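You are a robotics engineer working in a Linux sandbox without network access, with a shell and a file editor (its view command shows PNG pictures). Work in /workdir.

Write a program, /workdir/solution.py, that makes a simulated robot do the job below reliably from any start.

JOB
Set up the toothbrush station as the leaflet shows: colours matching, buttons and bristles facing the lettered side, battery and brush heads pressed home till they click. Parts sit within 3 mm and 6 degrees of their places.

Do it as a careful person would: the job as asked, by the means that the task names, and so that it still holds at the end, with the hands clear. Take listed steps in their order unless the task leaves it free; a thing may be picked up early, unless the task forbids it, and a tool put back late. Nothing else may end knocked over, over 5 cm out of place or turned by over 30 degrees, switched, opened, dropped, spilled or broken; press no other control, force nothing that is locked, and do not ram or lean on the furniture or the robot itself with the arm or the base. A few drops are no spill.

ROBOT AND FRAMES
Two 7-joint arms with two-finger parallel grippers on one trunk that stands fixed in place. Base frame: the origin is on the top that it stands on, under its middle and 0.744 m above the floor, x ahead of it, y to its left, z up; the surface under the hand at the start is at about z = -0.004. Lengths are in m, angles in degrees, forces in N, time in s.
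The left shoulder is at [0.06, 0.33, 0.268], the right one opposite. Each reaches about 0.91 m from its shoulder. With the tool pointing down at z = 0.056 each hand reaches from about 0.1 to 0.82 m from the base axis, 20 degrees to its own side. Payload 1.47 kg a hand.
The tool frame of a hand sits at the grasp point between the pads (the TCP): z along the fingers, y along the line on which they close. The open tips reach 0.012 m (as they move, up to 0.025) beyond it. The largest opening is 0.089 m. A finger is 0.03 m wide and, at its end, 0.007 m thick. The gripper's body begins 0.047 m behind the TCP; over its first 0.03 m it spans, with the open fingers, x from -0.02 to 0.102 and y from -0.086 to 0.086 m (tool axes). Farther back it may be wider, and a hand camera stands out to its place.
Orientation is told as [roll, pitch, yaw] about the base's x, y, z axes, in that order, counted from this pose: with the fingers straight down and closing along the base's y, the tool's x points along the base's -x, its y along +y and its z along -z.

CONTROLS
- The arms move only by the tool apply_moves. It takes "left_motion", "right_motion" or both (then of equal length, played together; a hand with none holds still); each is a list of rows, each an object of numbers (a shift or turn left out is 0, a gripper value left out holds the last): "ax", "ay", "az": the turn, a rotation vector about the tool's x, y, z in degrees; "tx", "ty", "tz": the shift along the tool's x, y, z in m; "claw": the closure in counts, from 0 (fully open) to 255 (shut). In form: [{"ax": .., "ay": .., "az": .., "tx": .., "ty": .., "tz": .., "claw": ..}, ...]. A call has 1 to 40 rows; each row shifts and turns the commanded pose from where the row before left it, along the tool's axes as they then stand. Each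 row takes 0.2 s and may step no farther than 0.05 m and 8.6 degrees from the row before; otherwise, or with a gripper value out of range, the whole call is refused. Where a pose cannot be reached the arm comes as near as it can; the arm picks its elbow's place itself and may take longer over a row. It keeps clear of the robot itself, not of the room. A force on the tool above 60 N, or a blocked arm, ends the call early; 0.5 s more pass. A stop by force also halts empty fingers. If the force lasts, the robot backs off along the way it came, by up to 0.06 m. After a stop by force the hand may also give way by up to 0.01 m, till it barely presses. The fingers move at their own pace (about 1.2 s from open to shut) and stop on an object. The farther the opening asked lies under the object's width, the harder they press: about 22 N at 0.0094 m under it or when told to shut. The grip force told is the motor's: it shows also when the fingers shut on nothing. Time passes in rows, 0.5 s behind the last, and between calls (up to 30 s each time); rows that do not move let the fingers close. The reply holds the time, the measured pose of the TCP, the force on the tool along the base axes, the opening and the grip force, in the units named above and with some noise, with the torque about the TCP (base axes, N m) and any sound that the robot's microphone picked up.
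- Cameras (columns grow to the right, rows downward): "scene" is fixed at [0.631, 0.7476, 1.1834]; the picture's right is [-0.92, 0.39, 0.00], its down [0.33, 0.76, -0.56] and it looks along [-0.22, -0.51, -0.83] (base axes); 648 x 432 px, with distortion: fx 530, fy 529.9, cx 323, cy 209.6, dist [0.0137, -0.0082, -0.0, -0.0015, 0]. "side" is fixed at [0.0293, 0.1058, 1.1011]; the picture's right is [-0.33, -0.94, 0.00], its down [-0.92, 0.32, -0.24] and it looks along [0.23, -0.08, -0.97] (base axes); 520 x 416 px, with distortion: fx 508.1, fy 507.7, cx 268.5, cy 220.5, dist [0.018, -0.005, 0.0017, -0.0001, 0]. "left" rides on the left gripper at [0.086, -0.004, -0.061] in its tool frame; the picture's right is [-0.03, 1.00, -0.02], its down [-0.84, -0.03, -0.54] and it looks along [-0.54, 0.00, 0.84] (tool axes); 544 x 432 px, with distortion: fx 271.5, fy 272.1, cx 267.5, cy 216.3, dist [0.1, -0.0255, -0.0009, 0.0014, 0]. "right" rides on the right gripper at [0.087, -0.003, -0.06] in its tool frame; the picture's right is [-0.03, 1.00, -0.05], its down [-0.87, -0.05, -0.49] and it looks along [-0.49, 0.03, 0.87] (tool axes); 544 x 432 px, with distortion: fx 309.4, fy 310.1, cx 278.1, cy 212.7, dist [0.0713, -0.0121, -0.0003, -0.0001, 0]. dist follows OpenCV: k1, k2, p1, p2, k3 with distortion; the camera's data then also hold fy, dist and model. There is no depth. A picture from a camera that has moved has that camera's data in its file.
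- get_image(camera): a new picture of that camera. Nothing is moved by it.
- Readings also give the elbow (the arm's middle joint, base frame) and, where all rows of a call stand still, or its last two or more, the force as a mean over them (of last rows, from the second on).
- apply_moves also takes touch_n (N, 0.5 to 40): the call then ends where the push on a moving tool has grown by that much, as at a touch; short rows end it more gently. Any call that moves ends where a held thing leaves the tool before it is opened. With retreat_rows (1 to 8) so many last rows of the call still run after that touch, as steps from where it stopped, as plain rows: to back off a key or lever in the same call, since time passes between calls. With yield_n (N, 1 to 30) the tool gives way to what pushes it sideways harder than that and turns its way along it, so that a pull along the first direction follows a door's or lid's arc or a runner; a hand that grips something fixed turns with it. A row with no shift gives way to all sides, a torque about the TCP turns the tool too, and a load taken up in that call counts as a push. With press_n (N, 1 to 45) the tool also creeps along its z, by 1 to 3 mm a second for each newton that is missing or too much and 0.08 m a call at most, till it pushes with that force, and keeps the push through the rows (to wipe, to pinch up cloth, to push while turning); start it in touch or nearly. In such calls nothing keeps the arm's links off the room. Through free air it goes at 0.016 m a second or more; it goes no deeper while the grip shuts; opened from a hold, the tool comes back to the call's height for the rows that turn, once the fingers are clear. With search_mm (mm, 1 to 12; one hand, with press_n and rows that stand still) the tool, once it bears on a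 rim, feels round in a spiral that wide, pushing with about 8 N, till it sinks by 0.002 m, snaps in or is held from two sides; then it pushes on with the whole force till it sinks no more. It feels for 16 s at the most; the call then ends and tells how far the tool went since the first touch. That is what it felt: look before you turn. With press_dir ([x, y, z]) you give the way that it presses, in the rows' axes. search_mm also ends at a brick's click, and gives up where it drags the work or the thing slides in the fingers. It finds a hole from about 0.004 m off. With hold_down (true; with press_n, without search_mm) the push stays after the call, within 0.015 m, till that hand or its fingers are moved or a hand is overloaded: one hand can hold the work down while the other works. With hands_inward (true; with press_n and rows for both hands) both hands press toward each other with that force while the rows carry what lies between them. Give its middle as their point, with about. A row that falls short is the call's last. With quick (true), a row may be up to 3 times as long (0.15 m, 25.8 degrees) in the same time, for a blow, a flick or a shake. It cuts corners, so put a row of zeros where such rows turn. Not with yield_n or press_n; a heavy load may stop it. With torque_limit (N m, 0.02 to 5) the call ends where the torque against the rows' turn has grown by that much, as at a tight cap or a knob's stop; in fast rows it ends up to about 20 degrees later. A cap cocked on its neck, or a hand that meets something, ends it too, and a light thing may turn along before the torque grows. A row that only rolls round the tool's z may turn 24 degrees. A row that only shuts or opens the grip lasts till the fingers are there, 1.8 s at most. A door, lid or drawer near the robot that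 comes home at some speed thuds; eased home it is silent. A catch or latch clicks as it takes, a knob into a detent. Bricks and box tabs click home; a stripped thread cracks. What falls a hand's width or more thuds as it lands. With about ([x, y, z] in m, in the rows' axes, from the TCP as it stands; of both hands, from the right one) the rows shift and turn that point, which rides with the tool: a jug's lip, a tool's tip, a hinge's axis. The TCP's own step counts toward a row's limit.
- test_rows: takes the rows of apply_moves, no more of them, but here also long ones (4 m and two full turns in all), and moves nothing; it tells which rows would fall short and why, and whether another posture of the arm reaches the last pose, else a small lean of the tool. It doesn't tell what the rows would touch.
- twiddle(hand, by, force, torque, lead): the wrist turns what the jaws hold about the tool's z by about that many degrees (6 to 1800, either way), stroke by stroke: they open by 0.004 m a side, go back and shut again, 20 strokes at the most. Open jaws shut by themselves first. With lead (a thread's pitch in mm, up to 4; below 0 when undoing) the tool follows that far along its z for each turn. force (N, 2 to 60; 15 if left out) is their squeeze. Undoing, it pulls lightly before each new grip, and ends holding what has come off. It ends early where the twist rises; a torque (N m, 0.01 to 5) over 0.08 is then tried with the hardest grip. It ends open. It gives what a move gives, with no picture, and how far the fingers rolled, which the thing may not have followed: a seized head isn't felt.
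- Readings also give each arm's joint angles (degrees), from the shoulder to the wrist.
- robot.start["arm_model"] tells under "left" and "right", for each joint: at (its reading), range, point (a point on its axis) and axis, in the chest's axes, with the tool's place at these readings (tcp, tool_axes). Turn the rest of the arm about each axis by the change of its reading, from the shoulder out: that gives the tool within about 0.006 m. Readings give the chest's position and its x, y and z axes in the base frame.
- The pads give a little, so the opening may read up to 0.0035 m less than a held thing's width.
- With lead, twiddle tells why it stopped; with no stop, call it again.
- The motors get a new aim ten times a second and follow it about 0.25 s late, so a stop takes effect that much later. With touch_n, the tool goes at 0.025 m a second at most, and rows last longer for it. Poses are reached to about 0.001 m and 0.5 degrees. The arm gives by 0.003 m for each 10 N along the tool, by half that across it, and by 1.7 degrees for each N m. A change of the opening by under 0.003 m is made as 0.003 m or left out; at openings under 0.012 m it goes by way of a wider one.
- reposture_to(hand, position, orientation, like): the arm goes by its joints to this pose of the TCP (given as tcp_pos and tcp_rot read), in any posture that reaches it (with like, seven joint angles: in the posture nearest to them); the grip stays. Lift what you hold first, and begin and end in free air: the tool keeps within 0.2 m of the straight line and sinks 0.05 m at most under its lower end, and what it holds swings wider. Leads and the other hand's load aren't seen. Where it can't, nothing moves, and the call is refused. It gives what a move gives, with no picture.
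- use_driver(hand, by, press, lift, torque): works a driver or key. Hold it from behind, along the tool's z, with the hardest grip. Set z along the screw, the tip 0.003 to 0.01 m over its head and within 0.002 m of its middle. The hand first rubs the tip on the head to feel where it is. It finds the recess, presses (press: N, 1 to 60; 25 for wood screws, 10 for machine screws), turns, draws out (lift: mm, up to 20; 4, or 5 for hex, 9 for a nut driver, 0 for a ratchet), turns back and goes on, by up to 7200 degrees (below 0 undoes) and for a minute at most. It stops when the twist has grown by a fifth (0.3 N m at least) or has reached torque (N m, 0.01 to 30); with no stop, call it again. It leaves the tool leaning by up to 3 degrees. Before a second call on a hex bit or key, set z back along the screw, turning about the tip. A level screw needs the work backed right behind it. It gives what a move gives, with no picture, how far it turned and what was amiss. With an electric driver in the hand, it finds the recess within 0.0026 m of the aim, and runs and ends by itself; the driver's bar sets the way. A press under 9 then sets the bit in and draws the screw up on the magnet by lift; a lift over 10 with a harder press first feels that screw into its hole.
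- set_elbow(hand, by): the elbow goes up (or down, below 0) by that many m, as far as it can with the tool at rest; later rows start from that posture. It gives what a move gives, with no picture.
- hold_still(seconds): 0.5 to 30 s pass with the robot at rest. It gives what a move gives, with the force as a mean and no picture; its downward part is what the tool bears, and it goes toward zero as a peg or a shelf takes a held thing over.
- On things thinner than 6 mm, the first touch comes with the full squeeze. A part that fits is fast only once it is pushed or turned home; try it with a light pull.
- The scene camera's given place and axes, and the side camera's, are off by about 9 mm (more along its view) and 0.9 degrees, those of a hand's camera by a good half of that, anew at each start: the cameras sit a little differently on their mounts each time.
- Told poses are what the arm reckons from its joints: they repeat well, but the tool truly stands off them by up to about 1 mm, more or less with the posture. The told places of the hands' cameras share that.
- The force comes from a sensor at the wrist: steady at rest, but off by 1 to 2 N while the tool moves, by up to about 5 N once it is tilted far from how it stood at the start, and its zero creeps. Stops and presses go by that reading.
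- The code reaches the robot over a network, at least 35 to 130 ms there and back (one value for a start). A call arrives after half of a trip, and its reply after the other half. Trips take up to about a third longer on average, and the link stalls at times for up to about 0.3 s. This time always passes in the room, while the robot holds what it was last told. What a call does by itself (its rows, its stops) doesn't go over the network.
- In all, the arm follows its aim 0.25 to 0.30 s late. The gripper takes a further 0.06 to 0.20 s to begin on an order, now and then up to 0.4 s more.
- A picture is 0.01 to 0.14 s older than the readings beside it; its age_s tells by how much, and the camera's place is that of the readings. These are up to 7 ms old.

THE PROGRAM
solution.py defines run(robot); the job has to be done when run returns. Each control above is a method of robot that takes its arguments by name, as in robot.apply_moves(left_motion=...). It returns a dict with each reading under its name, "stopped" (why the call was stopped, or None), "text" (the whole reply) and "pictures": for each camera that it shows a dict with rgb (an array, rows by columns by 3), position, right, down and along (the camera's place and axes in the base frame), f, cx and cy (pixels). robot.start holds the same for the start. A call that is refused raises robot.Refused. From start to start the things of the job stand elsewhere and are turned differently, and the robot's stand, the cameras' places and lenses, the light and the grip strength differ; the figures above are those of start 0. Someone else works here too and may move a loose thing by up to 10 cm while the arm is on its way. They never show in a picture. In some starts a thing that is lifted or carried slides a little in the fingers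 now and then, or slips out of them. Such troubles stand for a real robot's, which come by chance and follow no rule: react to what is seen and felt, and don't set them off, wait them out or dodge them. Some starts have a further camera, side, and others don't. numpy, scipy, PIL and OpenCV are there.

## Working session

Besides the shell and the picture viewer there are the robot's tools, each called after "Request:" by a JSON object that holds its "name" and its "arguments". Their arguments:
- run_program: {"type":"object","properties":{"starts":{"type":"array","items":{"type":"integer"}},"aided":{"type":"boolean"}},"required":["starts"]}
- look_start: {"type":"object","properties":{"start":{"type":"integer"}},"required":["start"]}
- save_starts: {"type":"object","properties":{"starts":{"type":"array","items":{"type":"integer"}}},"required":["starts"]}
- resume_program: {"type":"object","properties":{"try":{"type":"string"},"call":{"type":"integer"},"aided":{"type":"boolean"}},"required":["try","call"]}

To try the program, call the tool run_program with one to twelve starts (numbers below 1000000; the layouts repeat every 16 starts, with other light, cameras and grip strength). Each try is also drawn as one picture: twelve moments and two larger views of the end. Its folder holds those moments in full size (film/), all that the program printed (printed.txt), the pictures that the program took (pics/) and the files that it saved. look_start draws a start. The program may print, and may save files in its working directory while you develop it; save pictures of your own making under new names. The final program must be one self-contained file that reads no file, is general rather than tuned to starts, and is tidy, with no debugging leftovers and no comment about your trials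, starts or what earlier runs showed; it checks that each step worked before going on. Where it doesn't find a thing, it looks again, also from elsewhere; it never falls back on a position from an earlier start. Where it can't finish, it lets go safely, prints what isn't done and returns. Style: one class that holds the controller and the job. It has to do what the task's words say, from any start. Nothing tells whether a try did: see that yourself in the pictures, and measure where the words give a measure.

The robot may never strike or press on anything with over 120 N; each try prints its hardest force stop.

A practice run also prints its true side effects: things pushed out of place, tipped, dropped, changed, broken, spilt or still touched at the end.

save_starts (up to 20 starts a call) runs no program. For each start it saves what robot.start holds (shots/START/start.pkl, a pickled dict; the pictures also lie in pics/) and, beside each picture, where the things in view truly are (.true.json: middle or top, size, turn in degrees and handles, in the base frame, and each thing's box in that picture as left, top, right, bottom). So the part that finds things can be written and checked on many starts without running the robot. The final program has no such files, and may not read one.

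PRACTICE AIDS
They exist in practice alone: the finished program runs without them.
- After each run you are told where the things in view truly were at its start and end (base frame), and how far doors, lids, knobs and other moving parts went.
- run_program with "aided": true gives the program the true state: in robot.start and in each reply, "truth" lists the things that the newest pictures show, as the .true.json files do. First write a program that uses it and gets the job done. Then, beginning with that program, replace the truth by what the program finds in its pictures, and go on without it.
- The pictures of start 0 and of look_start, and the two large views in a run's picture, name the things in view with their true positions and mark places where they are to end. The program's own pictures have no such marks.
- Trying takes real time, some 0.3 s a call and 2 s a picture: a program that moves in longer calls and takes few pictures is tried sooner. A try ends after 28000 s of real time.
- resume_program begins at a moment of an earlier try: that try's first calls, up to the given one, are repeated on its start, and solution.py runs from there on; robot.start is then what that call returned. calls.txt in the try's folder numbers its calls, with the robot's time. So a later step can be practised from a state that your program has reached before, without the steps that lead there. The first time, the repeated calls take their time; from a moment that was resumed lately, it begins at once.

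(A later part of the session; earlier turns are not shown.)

```bash
cd /workdir && cat src/e_arm.py src/f_control.py
```

```text
# ---------------------------------------------------------------- hand and arm

WIDEST = 0.0887
PAD = 0.016  # half the width of a finger
GIVE = 0.0003  # how far the arm yields to a newton


def tip_reach(opening):
    """How far the fingertips reach beyond the TCP; they swing on 55 mm links."""
    return 0.0252 - 0.055 + np.sqrt(0.055 ** 2 - (opening / 2 - 0.009) ** 2)


def hand_solids(opening):
    """The fingers and the body of a hand, in its tool frame."""
    g, t = opening / 2 / MM, tip_reach(opening) / MM
    fingers = [block(UNSEEN, (-x, x), (s * (g + near), s * (g + far)), (t - back, t - front))
               for x, near, far, front, back in ((16, 0, 7, 0, 42), (9, 0, 14, 10, 50),
                                                 (15, 0, 19, 39, 62), (8, 15, 33, 50, 72),
                                                 (8, 30, 50, 60, 92)) for s in (-1, 1)]
    body = [block(UNSEEN, (-27, 27), (-52, 52), (-110, -46)),
            block(UNSEEN, (-59, -25), (-17, 17), (-120, -81)),
            block(UNSEEN, (68, 114), (-19, 19), (-100, -56)),
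            block(UNSEEN, (30, 80), (-12, 12), (-125, -88)),
            block(UNSEEN, (-44, 44), (-50, 50), (-290, -85))]
    return fingers, body


def hand_balls(opening):
    """Balls that fill a hand: their middles, their radii and which belong to the fingers."""
    fingers, body = hand_solids(opening)
    rows = []
    for solid in fingers + body:
        radius = solid.half.min() if solid is body[-1] else min(solid.half.min(), 0.013)
        axes = [np.linspace(-h, h, int(np.ceil(1.15 * h / radius)) + 1) for h in solid.half - radius]
        rows += [(*(solid.at + middle), radius, any(solid is f for f in fingers))
                 for middle in itertools.product(*axes)]
    rows = np.array(rows)
    return rows[:, :3], rows[:, 3], rows[:, 4] > 0


def make_arm(start, hand):
    model = start["arm_model"][hand]
    chest = shift(*start["chest position"])
    chest[:3, :3] = np.transpose(start["chest axes"])
    tool = shift(*model["tcp"])
    tool[:3, :3] = np.transpose(model["tool_axes"])
    return Record(side=SIDES[hand], at=np.array(model["at"]), range=np.array(model["range"]),
                  points=apply(chest, model["point"]), tool=chest @ tool,
                  axes=unit(np.array(model["axis"]) @ chest[:3, :3].T))


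def arm_frames(arm, joints):
    """The joints' axes and points and the tool's pose, for rows of joint angles."""
    frame = np.tile(np.eye(4), (len(joints), 1, 1))
    axes, points = [], []
    for axis, point, angles in zip(arm.axes, arm.points, np.radians(joints - arm.at).T):
        axes.append(frame[:, :3, :3] @ axis)
        points.append(frame[:, :3, :3] @ point + frame[:, :3, 3])
        step = np.tile(np.eye(4), (len(joints), 1, 1))
        step[:, :3, :3] = Rotation.from_rotvec(np.outer(angles, axis)).as_matrix()
        step[:, :3, 3] = point - step[:, :3, :3] @ point
        frame = frame @ step
    return np.stack(axes, 1), np.stack(points, 1), frame @ arm.tool


def postures(arm, poses):
    """Joint angles with the elbow on top for tool poses, the joints' points and the misses."""
    bearing = heading((poses[:, :3, 3] - 0.25 * poses[:, :3, 2] - arm.points[0]).T)
    joints = np.tile([0.0, -30, 0, 120, 0, 80, 0], (len(poses), 1))
    joints[:, 0] = -arm.side * bearing
    joints[:, 6] = arm.side * wrap(heading(poses[:, :3, 1].T) + 90 - bearing)
    for index in range(20):
        axes, points, tools = arm_frames(arm, joints)
        turns = Rotation.from_matrix(poses[:, :3, :3] @ tools[:, :3, :3].transpose(0, 2, 1))
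        error = np.hstack([poses[:, :3, 3] - tools[:, :3, 3], 0.3 * turns.as_rotvec()])
        rates = np.dstack([np.cross(axes, tools[:, None, :3, 3] - points), 0.3 * axes])
        if index == 10:
            joints[:, 6] = wrap(joints[:, 6])
        wish = joints * [1, 1, 0, 1, 1, 1, 1]
        wish[:, 6] = wish[:, 6].clip(*(arm.range[6] + [10, -10]))
        pull = np.where(wish != joints, 0.05 * (index >= 10), 0.0)
        pull[:, 2] = 2e-4
        step = np.linalg.solve(rates @ rates.transpose(0, 2, 1) + (pull + 3e-4)[..., None] * np.eye(7),
                               rates @ error[..., None] + (pull * np.radians(wish - joints))[..., None])
        joints += np.degrees(step[..., 0] / np.maximum(1, np.abs(step).max(1) / 0.45))
    return joints, points, np.linalg.norm(error, axis=1)


def shortfall(gaps_left, wished):
    """The cost of a gap: none from the wished size on, and forbidding where there is none."""
    return 4 * np.clip(1 - gaps_left / wished, 0, None) ** 2 + 20 * (gaps_left < 0)


def room_left(room, points, radii):
    return room.tree.query(points, distance_upper_bound=0.12)[0].clip(max=0.12) - radii


def hand_cost(room, poses, opening, finger_gap=0.008):
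    """How tight it is for a hand at each of some poses."""
    middles, radii, is_finger = hand_balls(opening)
    points = middles @ poses[:, :3, :3].transpose(0, 2, 1) + poses[:, None, :3, 3]
    free = room_left(room, points, radii)
    above = np.minimum(free, points[..., 2] - radii - room.level)
    return shortfall(free[:, is_finger].min(1), finger_gap) + shortfall(above[:, ~is_finger].min(1), 0.03)


def arm_cost(room, arm, poses):
    """How awkward each of some poses is for the arm."""
    joints, points, miss = postures(arm, poses)
    forearm = np.stack([points[:, 3] + t * (points[:, 4] - points[:, 3]) for t in (0, 0.5, 0.75, 1)], 1)
    free = np.minimum(room_left(room, forearm, 0.052), forearm[..., 2] - 0.06 - room.level).min(1)
    spare = np.minimum(joints - arm.range[:, 0], arm.range[:, 1] - joints).min(1)
    bent = np.minimum(joints[:, 5] - 2, 160 - joints[:, 5])
    return (shortfall(free, 0.035) + shortfall(spare - 2, 20) / 2 + shortfall(bent, 25) / 2
            + shortfall(joints[:, 3] - 12, 30) + (joints[:, 2] / 40) ** 2 + (joints[:, 4] / 70) ** 2
            + 30 * (miss > 0.006))


def work_cost(room, arm, poses, opening):
    """The cost of working at each of some poses, with the way up from there."""
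    poses = np.array(poses)
    above = raised(poses, 0.04)
    away = np.array([gate(pose, pose[2, 3] + 0.08) for pose in above])
    return (np.max([hand_cost(room, p, opening) for p in (poses, above, away)], axis=0)
            + np.maximum(arm_cost(room, arm, poses), arm_cost(room, arm, away)))


def gate(pose, height, pull=0.0):
    """The pose from which a hand comes down: higher, drawn back and nearer the table's middle."""
    rise = max(0.0, height - pose[2, 3])
    across = pull * unit(np.array([0.38, 0.6 * pose[1, 3]]) - pose[:2, 3])
    return shift(*(across - pose[:2, 2] * min(rise, 0.1)), rise) @ pose


def swing(arm, first, last, spin):
    """Poses that lead round the shoulder from one pose to another, turning by about spin."""
    yaw = heading(last[:3, 1]) - heading(first[:3, 1])
    yaw = spin + wrap(yaw - spin)
    tilt = untwist(inverse(first) @ turn("z", -yaw) @ last)
    start, end = (np.array([np.hypot(*p[:2]), heading(p), p[2]])
                  for p in (first[:3, 3] - arm.points[0], last[:3, 3] - arm.points[0]))
    length = np.linalg.norm((end - start) * [1, np.radians(max(start[0], end[0])), 1])
    count = int(max(length / 0.044, np.hypot(yaw, np.degrees(np.linalg.norm(tilt[3:]))) / 7.9)) + 1
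    poses = []
    for t in np.arange(1, count + 1) / count:
        radius, bearing, z = start + t * (end - start)
        poses.append(placed(turn("z", t * yaw) @ first @ twist(t * tilt),
                            arm.points[0] + around(np.radians(bearing), radius, z)))
    return poses


def rows_through(poses):
    steps = [untwist(inverse(first) @ second) for first, second in zip(poses, poses[1:])]
    return [dict(zip(("tx", "ty", "tz", "ax", "ay", "az"), map(float, (*s[:3], *np.degrees(s[3:])))))
            for s in steps]


def grasps(thing, scale, hold):
    """Ways to take a thing where it is, with the fingertips at this height on it."""
    points = apply(thing.pose, thing.skin * scale)
    floor = points[:, 2].min()
    if lean(thing.pose) < 45:
        spot = apply(thing.pose, UP * hold * scale)
        yaws = heading(thing.pose[:3, 1]) + np.array(thing.spins)
    else:
        spot = apply(thing.pose, UP * max(0.8 * hold, thing.skin[:, 2].max() / 2) * scale)
        spot[2] = max(floor + 0.003, spot[2] - 0.008)
        front = thing.pose[:3, 2 if lean(thing.pose) < 135 else 1]
        yaws = heading(front) + np.array(SQUARE if thing.spins == SQUARE else (0, 180))
    for yaw in yaws:
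        local = apply(inverse(shift(*spot) @ turn("z", yaw)), points)
        width = np.ptp(local[(np.abs(local[:, 0]) < PAD) & (local[:, 2] > -0.003), 1])
        for pitch in (0, -15, 15, -30, 30, -40, 42) if width < WIDEST - 0.009 else ():
            tool = tool_pose(spot, yaw, pitch)
            slope = tool[2, 0]
            lack = floor + 0.0015 + PAD * abs(slope) - spot[2]
            aside = np.clip(lack / max(abs(slope), 0.01), 0, 0.009) * np.sign(pitch * 1.0)
            tool = raised(tool @ shift(x=aside), max(0, lack - aside * slope))
            yield Record(tool=tool @ shift(z=-tip_reach(width)), width=width, pitch=pitch,
                         spin=wrap(yaw - heading(thing.pose[:3, 1])))


# ---------------------------------------------------------------- the robot at work

class StationSetup:
    """The controller and the job. A step that goes wrong raises RuntimeError and is tried anew."""

    def __init__(self, robot):
        self.robot, self.reading = robot, robot.start
        self.hands = {}
        for name in SIDES:
            self.hand = self.hands[name] = Record(name=name, arm=make_arm(robot.start, name),
                                                  correction=np.eye(4))
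            self.hand.aim = self.tool()
            self.hand.mount = inverse(self.tool()) @ camera_pose(robot.start["pictures"][name])
        self.base = Record(name="base", solids=BASE, skin=skin(BASE, 5 * MM), carrier="base",
                           pose=None, done=True)
        self.parts = make_parts()
        self.things = {thing.name: thing for thing in (self.base, *self.parts)}
        self.scale, self.level = 0.96, 0.0
        self.heights = np.zeros(GROUND.shape[:2])
        self.trunk = skin(TRUNK, 0.01)
        self.load, self.clicked, self.trouble = None, False, None
        self.out_of_reach = []

    # ------------------------------------------------------------ moving and sensing

    def read(self, name):
        return np.array(self.reading[f"{self.hand.name}_{name}"], float)

    def tool(self):
        pose = shift(*self.read("tcp_pos"))
        pose[:3, :3] = Rotation.from_euler("xyz", self.read("tcp_rot"), degrees=True).as_matrix()
        return pose @ turn("y", 180)

    def opening(self):
        return float(self.read("gripper_width").clip(0, WIDEST))

    def play(self, rows, **options):
        self.reading = self.robot.apply_moves(**{f"{self.hand.name}_motion": rows}, **options)
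        self.clicked |= any(sound in str(self.reading.get("heard")) for sound in ("snap", "click"))

    def arrived(self, goal):
        """Tells whether the last move got to its goal, and keeps track of the commanded pose."""
        there = not self.reading["stopped"] and np.all(np.less(apart(goal, self.tool()), (0.003, 2)))
        self.hand.aim = goal @ twist((0.4 if there else 1.0) * untwist(inverse(goal) @ self.tool()))
        if self.load and self.opening() < 0.5 * self.load.width:
            self.load = None
            raise RuntimeError("it slipped out of the fingers")
        return not self.reading["stopped"] and apart(goal, self.tool())[0] < 0.008

    def follow(self, poses, **options):
        """Moves through poses; tells whether it got to the last one."""
        rows = rows_through([self.hand.aim, *stepped([self.hand.aim, *poses], 0.048, 8.4)])
        for first in range(0, len(rows), 40):
            self.play(rows[first:first + 40], **options)
            if self.reading["stopped"]:
                break
        return self.arrived(poses[-1])

    def go(self, *poses, **options):
        if not self.follow(poses, **options):
            raise RuntimeError("the hand was stopped on its way")

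    def reposture(self, goal):
        angles = Rotation.from_matrix((goal @ turn("y", 180))[:3, :3]).as_euler("xyz", degrees=True)
        like = postures(self.hand.arm, goal[None])[0][0].clip(*self.hand.arm.range.T)
        self.reading = self.robot.reposture_to(hand=self.hand.name, position=goal[:3, 3].tolist(),
                                               orientation=angles.tolist(), like=like.tolist())
        if not self.arrived(goal):
            raise RuntimeError("the arm was stopped on its way")

    def trial(self, poses):
        """What the robot says to a way through poses, without moving."""
        poses = poses[::-1][::len(poses) // 40 + 1][::-1]
        rows = rows_through([self.hand.aim, *poses])
        return self.robot.test_rows(**{f"{self.hand.name}_motion": rows})["text"]

    def grip(self, opening):
        opening = min(opening, WIDEST)
        if opening == 0 or abs(opening - self.opening()) > 0.002:
            self.play([{"claw": int(round(255 * (1 - opening / WIDEST)))}])

    def look(self):
        name = self.hand.name
        view = make_view(self.robot.get_image(camera=name)["pictures"][name], name)
        view.pose, view.tool, view.clear = view.told @ self.hand.correction, self.tool(), view.frame.copy()
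        fingers, body = hand_solids(self.opening())
        for solid in fingers + body[:1]:
            blank(view, view.clear, apply(view.tool, skin([solid], 1)), 3 if self.level else 20)
        keep_view(self, view)
        return view

    # ------------------------------------------------------------ finding ways

    def cloud(self, thing):
        return apply(thing.pose, thing.skin * self.scale)

    def others(self, *skipped):
        """The things whose places are known, without the load and the skipped ones."""
        skipped = [thing.name for thing in skipped] + ([self.load.thing.name] if self.load else [])
        return [t for t in self.things.values() if t.pose is not None and t.name not in skipped]

    def room(self, *skipped):
        """What the working hand has to keep clear of."""
        heights, ground = self.heights[::3, ::3], GROUND[::3, ::3]
        clouds = [self.trunk, *map(self.cloud, self.others(*skipped))]
        for z in np.arange(0, heights.max(), 0.015):
            clouds.append(np.c_[ground[heights > z], heights[heights > z] - z + self.level])
        for hand in self.hands.values():
            if hand is not self.hand:
                clouds.append(apply(self.parking(hand), skin(sum(hand_solids(WIDEST), []), 0.02)))
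        return Record(tree=cKDTree(np.vstack(clouds)), level=self.level)

    @staticmethod
    def parking(hand):
        return tool_pose((0.28, 0.52 * hand.arm.side, 0.38), -90 * hand.arm.side)

    def park(self):
        if apart(self.hand.aim, self.parking(self.hand))[0] > 0.01:
            self.travel(self.parking(self.hand))

    def use(self, name):
        """Parks the working hand if the other one is wanted."""
        if name != self.hand.name:
            self.park()
            self.hand = self.hands[name]

    def ceiling(self, way):
        """The height of the tool at which it and its load pass over all parts near a way."""
        points = skin(sum(hand_solids(self.opening()), []), 1)
        if self.load:
            points = np.vstack([points, apply(self.load.pose, self.load.thing.skin * self.scale)])
        hang = -min((points @ pose[2, :3]).min() for pose in way)
        track = cKDTree([pose[:2, 3] for pose in way])
        tops = [self.cloud(thing)[:, 2].max() for thing in self.others()
                if track.query(self.cloud(thing)[::9, :2])[0].min() < 0.15]
        return max(tops + [self.level + 0.02]) + 0.025 + hang

    def travel(self, goal, beyond=()):
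        """Goes up, across and down to a pose, in a posture that also reaches the poses beyond."""
        start, arm, room = self.hand.aim, self.hand.arm, self.room()
        joints = self.read("joint angles")
        usual, wanted = postures(arm, np.array([start, goal]))[0]
        spin = arm.side * (wanted - joints) @ [-1, 0, -1, 0, 0, 0, 1]
        lowest, best = self.ceiling([start, *swing(arm, start, goal, spin)]), None
        for extra, pull in itertools.product((0, 0.05, 0.1, 0.17, 0.25), (0, 0.06, 0.12)):
            gates = [gate(pose, lowest + extra, pull) for pose in (start, goal)]
            across = [gates[0], *swing(arm, *gates, spin)]
            legs = stepped([start, gates[0]], 0.02, 9) + stepped([goal, gates[1]], 0.02, 9)
            cost = (3 * extra + 4 * pull + hand_cost(room, np.array(legs), self.opening()).max()
                    + hand_cost(room, np.array(across), self.opening(), 0.025).max()
                    + self.load_cost(room, across + legs))
            if best is None or cost < best[0]:
                best = cost, gates, across
        cost, gates, across = best
        note("travel", round(cost, 1), gates[0][2, 3].round(3), "drift", np.abs(usual - joints).max().round(), "spin", round(spin))
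        if np.abs(usual - joints).max() < 30 and "short" not in self.trial([*across, goal, *beyond]):
            return self.go(*across, goal)
        self.go(gates[0], raised(gates[0], 0.05))
        self.reposture(raised(gates[1], 0.05))
        if "short" in self.trial([gates[1], goal, *beyond]):
            self.out_of_reach.append([goal, *beyond][-1])
            raise RuntimeError("the arm does not reach it")
        self.go(gates[1], goal)

    def load_cost(self, room, poses):
        if not self.load:
            return 0.0
        points = apply(self.load.pose, self.load.thing.skin[::5] * self.scale)
        return shortfall(min(room_left(room, apply(pose, points), 0.003).min() for pose in poses), 0.01)

    def reach_cost(self, poses):
        """Rules out poses like those that the arm has failed to reach."""
        cost = np.zeros(len(poses))
        for failed in self.out_of_reach:
            change = np.abs(np.array(poses) - failed)
            cost += 30 * ((change[:, :3, 3].max(1) < 0.02) & (change[:, :3, :3].max((1, 2)) < 0.12))
        return cost

    def first_reachable(self, options):
        """The cheapest of some options whose poses the robot agrees to."""
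        for option in sorted(options, key=lambda option: option.cost)[:25]:
            if option.cost + self.reach_cost(option.poses).sum() < 20:
                refused = [pose for pose in option.poses if "no clear posture" in self.trial([pose])]
                self.out_of_reach += refused
                if not refused:
                    return option
        return None
```

```bash
cd /workdir && cat src/g_seeing.py; cat dev/hooks.py dev/build.py dev/s.sh dev/l.sh dev/ed.py
```

```text
    # ------------------------------------------------------------ seeing

    def viewing(self, point, far, yaw, tilt):
        """The pose of the tool whose camera sees a point from so far, tilted off the vertical."""
        pose = tool_pose((0, 0, 0), yaw, 28 - tilt)
        sight = self.hand.mount[:3, 3] + far * turn("y", -28)[:3, 2]
        return placed(pose, point - apply(pose, sight))

    def look_at(self, point, far, yaw, tilt, thing=None):
        """A view of a point from as near to the wanted place as there is room for."""
        self.grip(WIDEST)
        options = np.array(list(itertools.product(
            far + np.array([0, 0.06, 0.13, 0.22]), yaw + np.arange(-180, 180, 20),
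            {tilt, max(tilt - 15, 0), max(tilt - 30, 0), tilt + 15})))
        poses = np.array([self.viewing(point, *option) for option in options])
        room = self.room()
        cost = (np.sum(((options - (far, yaw, tilt)) / (0.12, 60, 22)) ** 2, 1) + self.reach_cost(poses)
                + hand_cost(room, poses, WIDEST, 0.045) + arm_cost(room, self.hand.arm, poses))
        if thing:
            eyes = (poses @ self.hand.mount)[:, None, :3, 3]
            rays = point + unit(eyes - point) * np.arange(0.03, 0.2, 0.01)[:, None]
            hiding = self.room(thing, self.base, self.things[thing.carrier])
            cost += 3 * ramp(room_left(hiding, rays, 0).min(1), 0.018, 0.006)
        self.travel(poses[cost.argmin()])
        return self.look()

    def uncovered(self, view, thing, pose):
        """A view without what other things may hide of a thing."""
        clear, eye = view.clear.copy(), view.pose[:2, 3]
        for other in self.others(thing, self.things[thing.carrier], self.base):
            nearer = np.hypot(*other.pose[:2, 3] - eye) < np.hypot(*pose[:2, 3] - eye) - 0.005
            if thing is self.base or nearer:
                blank(view, clear, self.cloud(other)[other.skin[:, 2] >= other.done * other.entry], 2)
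        if self.load and self.load.thing is not thing:
            blank(view, clear, apply(view.tool @ self.load.pose, self.load.thing.skin * self.scale), 3)
        return altered(view, clear=clear)

    def company(self, thing, pose):
        """The solids that are joined to a thing at this pose, in its frame."""
        if thing is self.base:
            return []
        solids = [altered(solid, at=solid.at + other.seat) for other in self.parts
                  if other.done and other.carrier == thing.name for solid in other.solids]
        if apart(pose, self.seat_of(thing, pose))[0] < 0.005:
            solids += [altered(solid, at=solid.at - thing.seat, backdrop=True)
                       for solid in self.things[thing.carrier].solids]
        return solids

    def fit(self, views, thing, pose, spread, pivot=None, yaw=0.0):
        """Fits a thing to what the others leave in sight; the spread's axes are turned by yaw."""
        frame, solids = turn("z", yaw), thing.solids + self.company(thing, pose)
        turned = [altered(self.uncovered(view, thing, pose), pose=inverse(frame) @ view.pose)
                  for view in views]
        pivot = thing.skin.mean(0) * self.scale if pivot is None else pivot
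        fit = fit_pose(turned, solids, inverse(frame) @ pose, self.scale, spread, pivot)
        keep_fit(self, views, thing, solids, pose, frame @ fit.pose, fit)
        return altered(fit, pose=frame @ fit.pose)

    def overview(self, offset):
        """Views of the whole table, from places that are shifted by an offset."""
        views = []
        for name in sorted(SIDES, key=lambda name: name != self.hand.name):
            self.use(name)
            self.grip(WIDEST)
            side = SIDES[name]
            for x, y in ((0.24, 0.47), (0.5, 0.45), (0.5, 0.16), (0.21, 0.16)):
                point = np.array([x + abs(offset), (y + offset) * side, 0])
                self.travel(self.viewing(point, 0.47, -90 * side, 0))
                views.append(self.look())
        return views

    def base_views(self, sights):
        """Views of the base by both hands; a sight is a point on it, a distance, a yaw and a tilt."""
        views = []
        for name in sorted(SIDES, key=lambda name: name != self.hand.name):
            self.use(name)
            for point, far, yaw, tilt in sights:
                point = apply(self.base.pose, np.array(point) * MM)
                views.append(self.look_at(point, far, yaw * SIDES[name], tilt))
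        return views

    def calibrate_on(self, views, reaches):
        """Finds the base's pose, the kit's size, the table's height and the cameras' true mounts."""
        result = calibrate([self.uncovered(view, self.base, self.base.pose) for view in views],
                           self.base.pose, self.scale,
                           {name: hand.correction for name, hand in self.hands.items()}, reaches)
        note("calibration", result.pose[:3, 3], heading(result.pose[:3, 0]).round(1), round(result.scale, 4), round(result.quality, 2), [(untwist(c) * [1e3, 1e3, 1e3, 57.3, 57.3, 57.3]).round(1) for c in result.corrections.values()])
        if result.quality < 0.45:
            raise RuntimeError("the station base is not seen clearly")
        self.base.pose, self.scale, self.level = result.pose, result.scale, result.pose[2, 3]
        for name, correction in result.corrections.items():
            self.hands[name].correction = correction
        for view in views:
            view.pose = view.told @ result.corrections[view.hand]

    def get_ready(self, offset):
        """Surveys the table and calibrates, first from afar and then from near by."""
        views = self.overview(offset)
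        self.base.pose = find_base(views)
        if self.base.pose is None:
            raise RuntimeError("the station base is not in sight")
        over = self.base_views([((0, 0, 0), 0.385, -100, 28), ((0, 0, 0), 0.345, -180, 8),
                                ((0, 0, 0), 0.385, -260, 28)])
        self.calibrate_on(views + over, (16, 12, 6, 3))
        self.survey(views + over)
        points = sorted([(-95, 10, 35), (-30, 0, 35), (35, 10, 35)], key=lambda p: -apply(self.base.pose, p)[1])
        near = self.base_views([(points[0], 0.16, -110, 35), (points[1], 0.2, -180, 20),
                                (points[2], 0.16, -250, 35)])
        self.calibrate_on(over + near, (5, 3, 2, 2))
        keep_map(self)
        return True

    def refit(self, views, thing, spread, starts=()):
        """Corrects the pose of the base or of a seated part, and of all that it carries."""
        fit = max((self.fit(views, thing, pose, spread) for pose in (thing.pose, *starts)
                   if pose is not None), key=lambda fit: fit.quality)
        if fit.quality > 0.25:
            change = fit.pose @ inverse(thing.pose)
            for other in self.things.values():
                if other.done and thing.name in (other.name, other.carrier, self.things[other.carrier].carrier):
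                    other.pose = change @ other.pose

    def search(self, thing, views, region):
        """The best sighting of a part in a region, or None."""
        taken = [self.trunk[self.trunk[:, 2] < 0.02], *map(self.cloud, self.others(thing))]
        region = region & ~footprint(np.vstack(taken), 0.45 * np.ptp(thing.skin[:, :2], axis=0).mean())
        best, most = None, thing.least
        for index, (rotation, lift) in enumerate(thing.rests):
            for fit in sightings(views, thing, self.scale, region, self.level + lift * self.scale, rotation):
                merit = fit.quality + fit.vote - 0.05 * (index > 0)
                if merit > most:
                    best, most = fit.pose, merit
            if most > thing.least + 0.2:
                break
        note("search", thing.name, round(most, 2), show(best))
        return best

    def survey(self, views):
        """Searches views of the whole table for the loose parts and whatever else stands there."""
        robot = footprint(self.trunk[self.trunk[:, 2] < 0.02], 0.05)
        self.heights = clutter(views, self.level, robot | footprint(self.cloud(self.base), 0.01))
        loose = [thing for thing in self.parts if not thing.done]
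        for thing in loose:
            thing.pose = None
        for thing in sorted(loose, key=lambda thing: thing.least):
            thing.pose = self.search(thing, views, gaps(self.heights < 0.02) < 0.02)
        known = footprint(np.vstack([self.cloud(thing) for thing in self.others()]), 0.012)
        self.heights = clutter(views, self.level, robot | known)
        keep_map(self)

    def close_views(self, thing, farther=0.0):
        """Two near views of a part, from its front if it has one."""
        middle = apply(thing.pose, thing.skin.mean(0) * self.scale)
        far = 0.15 + 0.55 * thing.skin[:, 2].max() + farther
        yaw = heading(-self.hand.aim[:3, 0])
        if len(thing.twins) == 1 and lean(thing.pose) < 45:
            yaws = heading(thing.pose[:3, 1]) + np.array([-35, 35])
        elif thing.mark and thing.mark[2][2] and lean(thing.pose) > 45:
            yaws = heading(thing.pose[:3, 2]) + np.array([0, 180])
        else:
            yaws = [yaw, yaw - 60 * np.sign(self.read("joint angles")[6]) * self.hand.arm.side]
        return [self.look_at(middle, far, wanted, 35, thing)
                for wanted in sorted(yaws, key=lambda wanted: abs(wrap(wanted - yaw)))]

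    def locate(self, thing):
        """Finds a loose part from near by; where it has been moved, first from farther off."""
        farther = 0.0
        for _ in range(6):
            self.use(self.hand_for(thing))
            before = self.cloud(thing)
            near = footprint(before, 0.15) & (gaps(self.heights < 0.02) < 0.02)
            found = self.search(thing, self.close_views(thing, farther), near)
            if found is not None:
                thing.pose = found
                if not farther and np.hypot(*(self.cloud(thing) - before).mean(0)[:2]) < 0.03:
                    return
                farther = 0.0
            elif farther < 0.15:
                farther += 0.1
            else:
                break
        thing.pose = None
        raise RuntimeError("it is not in sight")

    def hand_for(self, thing):
        return self.hand.name if abs(thing.pose[1, 3]) < 0.1 else "left" if thing.pose[1, 3] > 0 else "right"



# ---- development hooks
import pickle as _pickle, time as _time, traceback as _tb
np.set_printoptions(precision=4, suppress=True, linewidth=220)
_LOG = open("log.txt", "w"); _D = dict(views=[], fits=[], maps=[]); _S = Record(t=0, n=0, truth={}, last=None, t0=_time.time())
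def note(*a):
    print(f"[{_S.n} {_S.t:.0f}]", *a, file=_LOG, flush=True)
def where():
    import sys
    return ">".join(f.name for f in _tb.extract_tb(sys.exc_info()[2]))
def show(p):
    return None if p is None else f"{p[:3, 3].round(4)} yaw {heading(p[:3, 0]):.1f} lean {lean(p):.1f}"
def keep_view(job, view):
    view.index = len(_D["views"])
    p = dict(_S.last["pictures"][view.hand]); p["rgb"] = cv2.imencode(".png", np.asarray(p["rgb"], np.uint8))[1]
    _D["views"].append(dict(picture=p, hand=view.hand, pose=view.pose, tool=view.tool, width=job.opening(), call=_S.n, truth=_S.last.get("truth"), clear=np.packbits(view.clear > 0)))
    for x in _S.last.get("truth") or []:
        old = _S.truth.setdefault(x["name"], [])
        if not any(np.abs(np.array(x["centre"]) - o["centre"]).max() < 0.0015 and abs(wrap(x["yaw"] - o["yaw"])) < 2 for o in old[-8 if "head" in x["name"] or "bin" in x["name"] else -1:]):
            old.append(x); note("   truth", x["name"], x["centre"], x["yaw"], x["tilt"])
def keep_fit(job, views, thing, solids, before, after, fit):
    _D["fits"].append(dict(views=[v.index for v in views], name=thing.name, solids=[vars(s) for s in solids], before=before, pose=after, quality=fit.quality, scale=job.scale))
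    d = untwist(inverse(before) @ after)
    note("  fit", len(_D["fits"]) - 1, thing.name, [v.index for v in views], f"q {fit.quality:.2f} sh {fit.share:.2f}", "d", ((after - before)[:3, 3] * 1000).round(1), np.degrees(d[3:]).round(1), show(after))
def keep_map(job):
    _D["maps"].append(dict(heights=job.heights.astype(np.float16), level=job.level, scale=job.scale, call=_S.n, poses={k: t.pose for k, t in job.things.items()}, corrections={k: h.correction for k, h in job.hands.items()}))
class _Spy:
    def __init__(s, r): s.r = r; s.start = r.start; s.Refused = r.Refused
    def __getattr__(s, name):
        def call(**k):
            _S.n += 1
            try: o = getattr(s.r, name)(**k)
            except s.r.Refused as e:
                note("REFUSED", name, e); raise
            _S.last = o; _S.t = o.get("time", _S.t)
            if name == "test_rows":
                if "short" in o["text"]: note("   test", o["text"][:200])
            elif name != "get_image":
                h = k.get("hand") or ("left" if "left_motion" in k else "right")
                extra = {a: b for a, b in o.items() if not a.startswith(("left", "right", "chest", "stopped in")) and a not in ("text", "time", "truth", "pictures", "arm_model") and b}
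                note("    .", name[:5], h[0], len(k.get(h + "_motion", [])), {a: b for a, b in k.items() if a in ("touch_n", "press_n", "search_mm", "yield_n")} or "", o[h + "_tcp_pos"], o[h + "_tcp_rot"], "F", o[h + "_wrist_force"], "w", o[h + "_gripper_width"], "q", np.round(o[h + "_joint angles"]).astype(int), str(extra).replace("the force on the tool changed by as much as was asked; the commanded pose now lies on the row's line, as far along as the tool got", "TOUCH").replace("; the commanded pose is now the measured one", ";=")[:400] if extra else "")
            return o
        return call
def run(robot):
    job = StationSetup(_Spy(robot))
    try: job.run()
    except Exception:
        note("CRASH", _tb.format_exc()); raise
    finally:
        note("END real", round(_time.time() - _S.t0), "cpu", round(_time.process_time()), "undone", [t.name for t in job.parts if not t.done])
        _pickle.dump(_D, open("data.pkl", "wb"))
import glob,sys,re
s=''.join(open(f).read() for f in sorted(glob.glob('/workdir/src/[a-y]_*.py')))
if len(sys.argv)>1 and sys.argv[1]=='final':
    s=''.join(l for l in s.splitlines(True) if not re.match(r'\s*(note|keep_\w+)\(',l))
else: s+=open('/workdir/dev/hooks.py').read()
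compile(s,'solution.py','exec');open('/workdir/solution.py','w').write(s);print(s.count('\n'),'lines')
#!/bin/bash
# condensed log of runs
for r in "$@"; do for d in /workdir/runs/$r; do echo "== $(basename $d)"; grep -E "${P:-GAP|PRESS|CHECK|TROUBLE|END|CRASH|Error|REFUSED|thud}" $d/log.txt | sed -E "s/^\[([0-9]+) [0-9]+\]/\1/; s/ +/ /g; s/\[ /[/g; s/ handle's head/-head/; s/persist>move_on>//; s/\. apply.*heard/heard/" | cut -c1-130 | tr '\n' '|'; echo; done; done
#!/bin/bash
# dev/l.sh RUN from to [grep -E pattern]
awk -F'[][ ]' -v a=$2 -v b=$3 '$2>=a && $2<=b' /workdir/runs/$1/log.txt | grep -v "travel" | grep -E "${4:-.}" | sed -E 's/ q \[[^]]*\]//; s/ +/ /g' | cut -c1-${W:-170}
def sub(path,*pairs):
    p='/workdir/'+path;s=open(p).read()
    for a,b in zip(pairs[::2],pairs[1::2]):
        assert s.count(a)==1,(s.count(a),a)
        s=s.replace(a,b)
    open(p,'w').write(s)
def between(path,start,end,new):
    p='/workdir/'+path;s=open(p).read()
    a=s.index(start);b=s.index(end,a+1)
    open(p,'w').write(s[:a]+new+s[b:])
```

```bash
cd /workdir && cat src/h_job.py; cat dev/job.py dev/v.py; ls runs 2>/dev/null | tail -20; ls
```

```text
    # ------------------------------------------------------------ choosing grasps

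    def seat_of(self, thing, near):
        """The pose in which a part is home; of several, the one most like a given pose."""
        return min(self.seats(thing), key=lambda pose: -np.sum(pose[:3, :3] * near[:3, :3]))

    def seats(self, thing):
        place = apply(self.things[thing.carrier].pose, thing.seat * self.scale)
        return [placed(self.base.pose, place) @ turn("z", spin) for spin in thing.twins]

    def picks(self, thing, room):
        """The grasps for which there is room, the best first."""
        picks = []
        for (rank, hold), play in itertools.product(enumerate(thing.holds), (0.018, 0.009)):
            options = list(grasps(thing, self.scale, hold))
            for width in {round(grasp.width, 2) for grasp in options}:
                group = [grasp for grasp in options if round(grasp.width, 2) == width]
                opening = min(group[0].width + play, WIDEST)
                costs = work_cost(room, self.hand.arm, [grasp.tool for grasp in group], opening)
                for grasp, cost in zip(group, costs):
                    blind = 1.5 * ramp(abs(grasp.spin), 25, 75) * (len(thing.twins) == 1)
                    cost += blind + (grasp.pitch / 25) ** 2 + 0.6 * rank + 20 * width - 50 * (play - 0.018)
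                    picks.append(altered(grasp, opening=opening, cost=cost))
        return sorted((pick for pick in picks if pick.cost < 20), key=lambda pick: pick.cost)

    def moves(self, thing, room, picks, goals):
        """Each pick paired with each goal of the part, with their cost."""
        moves = []
        for opening in {round(pick.opening, 3) for pick in picks}:
            pairs = [(pick, goal) for pick in picks if round(pick.opening, 3) == opening for goal in goals]
            tools = [goal @ inverse(thing.pose) @ pick.tool for pick, goal in pairs]
            fair = [i for i, tool in enumerate(tools) if lean(tool) > 117 and abs(tool[2, 1]) < 0.2]
            if fair:
                costs = work_cost(room, self.hand.arm, [tools[i] for i in fair], pairs[0][0].width + 0.009)
                moves += [altered(pairs[i][0], goal=pairs[i][1], poses=[pairs[i][0].tool, tools[i]],
                                  cost=pairs[i][0].cost + cost) for i, cost in zip(fair, costs)]
        return moves

    def free_spots(self, room):
        """Places on the table with much room round them, in good reach of the working hand."""
        grid = GROUND[::8, ::8].reshape(-1, 2)
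        grid = grid[(grid[:, 0] > 0.14) & (grid[:, 0] < 0.6) & (np.abs(grid[:, 1]) < 0.5)]
        free = room_left(room, np.c_[grid, np.full(len(grid), self.level + 0.015)], 0)
        merit = free - 0.15 * np.abs(np.linalg.norm(grid - self.hand.arm.points[0, :2], axis=1) - 0.32)
        merit[free < 0.055] = -1
        places = []
        while len(places) < 6 and merit.max() > -1:
            places.append((*grid[merit.argmax()], self.level))
            merit[np.linalg.norm(grid - places[-1][:2], axis=1) < 0.09] = -1
        return places

    def plan(self, thing):
        """The next move of a part: into its seat, else onto its foot, else into the open."""
        room = self.room(thing)
        picks = self.picks(thing, room)
        tipped = lean(thing.pose)
        rotations = [squared(thing.pose)]
        if tipped < 45:
            seats = self.seats(thing)
            moves = self.moves(thing, self.room(thing, *([] if thing.carrier == "base" else [self.things[thing.carrier]])),
                               picks[:500 // len(seats)], seats)
            move = self.first_reachable(moves)
            if move:
                return altered(move, home=True)
        else:
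            rotations.insert(0, tipping(rotations[0][:3, 2 if tipped < 135 else 1]) @ rotations[0])
        for rotation in rotations:
            change = rotation @ inverse(thing.pose)
            able = [pick for pick in picks if lean(change @ pick.tool) > 117 and abs((change @ pick.tool)[2, 1]) < 0.2]
            goals = [resting(thing, turn("z", yaw) @ rotation, self.scale, spot)
                     for spot in self.free_spots(room) for yaw in range(0, 360, 20)]
            move = self.first_reachable(self.moves(thing, room, able[:6], goals))
            if move and (move.cost < 12 or rotation is rotations[-1]):
                return altered(move, home=False)
        raise RuntimeError("there is no room to take it")

    # ------------------------------------------------------------ handling parts

    def take(self, thing, move):
        """Grips a part after a last look at it, and lifts it."""
        tips = apply(move.tool, UP * tip_reach(move.width))
        rise = self.cloud(thing)[:, 2].max() - tips[2] + 0.02
        self.grip(move.opening)
        self.travel(raised(move.tool, rise), [move.tool])
        turning = 3 * (thing.twins != ALL_ROUND or lean(thing.pose) > 45)
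        fit = self.fit([self.look()], thing, thing.pose, (1.5, 1.5, 0, 0, 0, turning))
        if fit.quality < 0.3:
            raise RuntimeError("it is no longer there")
        tool = fit.pose @ inverse(thing.pose) @ move.tool
        thing.pose = fit.pose
        self.go(raised(tool, rise - 0.008), tool, touch_n=6)
        self.grip(0)
        note("gripped", round(move.width, 4), self.opening(), "view", self.look().index)
        if not -0.007 < self.opening() - move.width < 0.004:
            raise RuntimeError("the fingers did not close on it")
        pose = inverse(placed(tool, self.tool()[:3, 3])) @ thing.pose
        pose = shift(y=-apply(pose, UP * thing.holds[0] * self.scale)[1]) @ pose
        self.load = Record(thing=thing, pose=pose, width=self.opening(), rise=rise)
        seated = apart(thing.pose, self.seat_of(thing, thing.pose))[0] < 0.008
        self.go(raised(self.hand.aim, 0.03 + seated * thing.entry))

    def let_go(self):
        """Opens the fingers a little and draws them up from the part."""
        load, self.load = self.load, None
        load.thing.pose = self.tool() @ load.pose
        self.grip(load.width + 0.013)
        self.go(raised(self.hand.aim, load.rise))

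    def set_down(self, goal):
        """Puts the load on the table, in a given pose."""
        tool = goal @ inverse(self.load.pose)
        self.travel(raised(tool, 0.025), [tool])
        self.watch_load(self.look())
        tool = goal @ inverse(self.load.pose)
        self.go(raised(tool, 0.012))
        self.lower(raised(tool, -0.005), 2.5)
        self.let_go()

    def lower(self, goal, force):
        """Goes slowly toward a pose, until it bears with a force, and eases off."""
        self.follow(stepped([self.hand.aim, goal], 0.002, 1), touch_n=force)
        if not self.reading["stopped"] and self.tool()[2, 3] - goal[2, 3] > 0.002:
            self.hand.aim = goal
            self.follow([self.tool()])

    def watch_load(self, view):
        """Sees how the load sits in the fingers, where it may have slid."""
        load, yaw = self.load, heading(view.tool[:3, 1]) - 90
        pads = apply(inverse(load.pose), UP * 0.015)
        rolls = 3 * (load.thing.spins == ALL_ROUND != load.thing.twins)
        firm, slid = (self.fit([view], load.thing, view.tool @ load.pose, spread, pads, yaw)
                      for spread in ((1, 0.7, 0, 0, 1, rolls), (3, 0.7, 4, 0, 4, rolls)))
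        fit = slid if slid.quality > firm.quality + 0.07 else firm
        if fit.quality > 0.15:
            load.pose = inverse(view.tool) @ fit.pose

    def align(self, thing):
        """Looks at the load and at its seat; returns the pose of the tool that seats it."""
        view, carrier = self.look(), self.things[thing.carrier]
        self.watch_load(view)
        spread = (2, 2, 0, 0, 0, 0.5) if carrier is self.base else (1, 1, 0, 0, 0, 0)
        under = self.fit([view], carrier, carrier.pose, spread, thing.seat * self.scale)
        if under.quality < 0.22 and under.share > 0.1:
            raise RuntimeError("its seat has moved")
        carrier.pose = under.pose
        return self.seat_of(thing, view.tool @ self.load.pose) @ inverse(self.load.pose)

    def feel_round(self):
        """Bears lightly on a rim and feels round for the way in."""
        self.play([{"tx": 0.0}] * 8, press_n=8, search_mm=3, press_dir=(-self.hand.aim[2, :3]).tolist())
        self.arrived(self.tool())

    def press_home(self, tool):
        """Presses down toward a pose, ever harder, till something clicks."""
        for force in (14, 27, 40, 40):
            if not self.clicked:
                self.lower(raised(placed(tool, [*self.hand.aim[:2, 3], tool[2, 3]]), -0.004 - GIVE * force), force)
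                note("PRESS", force, self.clicked, ((self.tool() - tool)[:3, 3] * 1000).round(1))

    def press_on_top(self, thing):
        """Presses a part home with the shut fingertips."""
        top = apply(self.seat_of(thing, thing.pose), UP * thing.skin[:, 2].max() * self.scale)
        tool = placed(self.hand.aim, top) @ shift(z=-tip_reach(0))
        self.go(raised(tool, 0.03))
        self.grip(0)
        self.press_home(tool)
        self.go(raised(tool, 0.03))

    def insert(self, thing, goal):
        """Brings the load over its seat, lowers it in and presses it home if it has to click."""
        depth = thing.entry * self.scale
        hover, inside = depth + 0.011, 0.7 * depth if thing.clicks else 0.0035
        tool = goal @ inverse(self.load.pose)
        self.travel(raised(tool, hover), [tool])
        self.clicked = False
        for index, nudge in enumerate((0, 1.2, -1.2, 0, 2.5, -2.5)):
            tool = self.align(thing)
            if apart(raised(tool, hover), self.tool())[0] > 0.0025:
                self.go(raised(tool, hover))
                tool = self.align(thing)
            tool = shift(*nudge * MM * np.cross(tool[:3, 1], UP)) @ tool
            self.go(raised(tool, depth + 0.005))
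            note("HOVER", thing.name, self.look().index, ((self.tool() - tool)[:3, 3] * 1000).round(1), show(self.tool() @ self.load.pose))
            self.lower(raised(tool, -0.003), 3)
            note("GAP", thing.name, ((self.tool() - tool)[:3, 3] * 1000).round(1))
            if self.tool()[2, 3] - tool[2, 3] > inside and (thing.carrier == "base" or index > 2):
                self.feel_round()
                note("GAP2", thing.name, ((self.tool() - tool)[:3, 3] * 1000).round(1), self.clicked)
            if self.tool()[2, 3] - tool[2, 3] <= inside or self.clicked:
                break
            self.go(raised(self.hand.aim, 0.008), raised(tool, hover))
        else:
            raise RuntimeError("it does not go in")
        if thing.clicks:
            self.press_home(tool)
        self.let_go()
        if thing.clicks and not self.clicked:
            self.press_on_top(thing)

    def sits_right(self, thing):
        """Looks whether a part is in its seat and turned the right way."""
        thing.pose = self.seat_of(thing, thing.pose)
        views = self.close_views(thing)
        self.refit(views, self.base, (2, 2, 0, 0, 0, 0.5))
        thing.done = True
        if thing.carrier != "base":
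            self.refit(views, self.things[thing.carrier], (1, 1, 0, 0, 0, 3))
        fit = self.fit(views, thing, self.seat_of(thing, thing.pose),
                       (1.5, 1.5, 2, 1, 1, 6 * (thing.twins != ALL_ROUND)))
        thing.pose = fit.pose
        off, turned = apart(fit.pose, self.seat_of(thing, fit.pose))
        note("CHECK", thing.name, round(fit.quality, 2), ((fit.pose - self.seat_of(thing, fit.pose))[:3, 3] * 1000).round(1), round(turned, 1))
        return fit.quality > 0.25

    # ------------------------------------------------------------ the job

    def free_hand(self):
        """After a step has gone wrong: puts any load down in the open and lifts the hand."""
        if self.load:
            self.go(raised(self.hand.aim, 0.04))
            thing, room = self.load.thing, self.room()
            thing.pose = self.hand.aim @ self.load.pose
            goals = [resting(thing, turn("z", yaw) @ squared(thing.pose), self.scale, spot)
                     for spot in self.free_spots(room) for yaw in range(0, 360, 20)]
            hold = Record(tool=self.hand.aim, opening=WIDEST, width=self.load.width, cost=0)
            self.set_down(min(self.moves(thing, room, [hold], goals), key=lambda move: move.cost).goal)
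        else:
            self.grip(self.opening() + 0.012)
            self.follow([raised(self.hand.aim, np.clip(0.25 - self.hand.aim[2, 3], 0.001, 0.06))])

    def move_on(self, thing, offset):
        """Finds a part and brings it one move nearer to its seat; tells whether it is home."""
        if thing.pose is None:
            views = self.overview(offset)
            self.refit(views, self.base, (6, 6, 0, 0, 0, 3), [find_base(views)])
            self.survey(views)
        if thing.pose is None:
            raise RuntimeError("it is not in sight")
        self.locate(thing)
        move = self.plan(thing)
        note("PLAN", thing.name, "home" if move.home else "aside", "cost", round(move.cost, 1), "pitch", move.pitch, "spin", round(move.spin), "open", round(move.opening, 3), show(move.goal))
        self.take(thing, move)
        if move.home:
            self.insert(thing, move.goal)
            thing.done = self.sits_right(thing)
        else:
            self.set_down(move.goal)
        return thing.done

    def persist(self, step, *arguments):
        """Repeats a step till it succeeds, looking from other places each time."""
        for offset in (0, 0.04, -0.04, 0.02, -0.02, 0.06, -0.06):
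            try:
                if self.trouble:
                    self.free_hand()
                    self.trouble = None
                if step(*arguments, offset):
                    return True
            except (RuntimeError, self.robot.Refused) as trouble:
                note("TROUBLE", [a.name for a in arguments], trouble, where())
                self.trouble = str(trouble)
        return False

    def run(self):
        for self.hand in self.hands.values():
            self.go(gate(self.hand.aim, 0.4))
            self.reposture(self.parking(self.hand))
        self.persist(self.get_ready)
        for thing in self.parts:
            self.persist(self.move_on, thing)
        self.park()


def run(robot):
    StationSetup(robot).run()
from t17 import *
import core
core.note=lambda *a:print(*a);core.show=lambda p:None if p is None else f"{p[:3, 3].round(4)} yaw {heading(p[:3, 0]):.1f} lean {lean(p):.1f}"
core.keep_fit=core.keep_map=core.keep_view=lambda *a:None
class Fake:
    Refused=KeyError
    def __init__(s,n): s.start=pickle.load(open(f'/workdir/shots/{n%16}/start.pkl','rb'))
    def test_rows(s,**k): return dict(text='ok')
def job(run,k=0):
    D=data(run);m=D['maps'][k];J=StationSetup(Fake(int(run.split('start')[1])))
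    J.heights=m['heights'].astype(float);J.level=m['level'];J.scale=m['scale']
    for n,p in m['poses'].items(): J.things[n].pose=p
    for n,c in m['corrections'].items(): J.hands[n].correction=c
    for n in m.get('done',[]): J.things[n].done=True
    return J,D
# viewer: python dev/v.py RUN fits 3 4 5 | views 10 11 | map 0
import sys
sys.path.insert(0,'/workdir/dev')
from core import *
def data(run):
    d=sorted(glob.glob(f'/workdir/runs/{run}'))[-1]
    return pickle.load(open(d+'/data.pkl','rb'))
def getview(D,i):
    e=D['views'][i];p=dict(e['picture']);p['rgb']=cv2.imdecode(p['rgb'],-1)
    v=make_view(p,e['hand']);v.pose=e['pose'];v.tool=e['tool'];v.truth=e['truth'];v.width=e['width'];v.index=i;v.call=e['call']
    v.clear=np.unpackbits(e['clear'])[:v.frame.size].reshape(v.frame.shape).copy();return v
def fit_images(run,ids,size=380):
    D=data(run);ims=[];lab=[]
    for k in ids:
        f=D['fits'][k]
        for i in f['views']:
            v=getview(D,i);v.image=v.image*np.where(v.clear[...,None]>0,1,np.array([1,.85,.7],np.float32))
            box=None
            if f['name']=='base':
                x,y=project(v,apply(v.tool,UP*0.05))[0].astype(int);box=[max(x-110,0),max(y-110,0),x+110,y+80]
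            ims.append(overlay(v,[([Record(**s) for s in f['solids']],f['pose'],f['scale'])],zoom=-size,pad=25,box=box));lab.append(f"{k}/{i} {f['name']} {f['quality']:.2f}")
    return ims,lab
if __name__=='__main__' and ':' in sys.argv[1]:
    ims=[];lab=[]
    for a in sys.argv[1:]:
        r,ids=a.split(':');i,l=fit_images(r.replace('_','_start'),map(int,ids.split(',')));ims+=i;lab+=l
    mosaic(ims,'/workdir/viz/v.png',cols=min(4,len(ims)),labels=lab)
elif __name__=='__main__':
    D=data(sys.argv[1]);ims=[];lab=[];mode=sys.argv[2];ids=[int(a) for a in sys.argv[3:]]
    if mode=='fits': pass
    elif mode=='views':
        mosaic([getview(D,i).image for i in ids],'/workdir/viz/v.png',cols=min(3,len(ids)),labels=ids,gain=1.3,scale=1 if len(ids)>1 else 2)
    elif mode=='map':
        m=D['maps'][ids[0]];im=np.dstack([np.clip(m['heights'].astype(float)*600+80*(m['heights']>0),0,255)]*3).astype(np.uint8)
        for t in make_parts()+[Record(name='base',skin=skin(BASE,.005))]:
            if m['poses'][t.name] is not None: im[footprint(apply(m['poses'][t.name],t.skin*m['scale']),0.001)]=(0,255,0)
        mosaic([im.transpose(1,0,2)[::-1,::-1]],'/workdir/viz/v.png',cols=1,scale=1.6)
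002_start1
003_start0
004_start0
005_start0
005_start12
005_start13
005_start3
005_start6
005_start8
006_start0
007_start0
008_start12
009_start1
009_start12
010_start0
010_start1
010_start3
010_start8
dev
pics
runs
shots
solution.py
src
start0
viz
```

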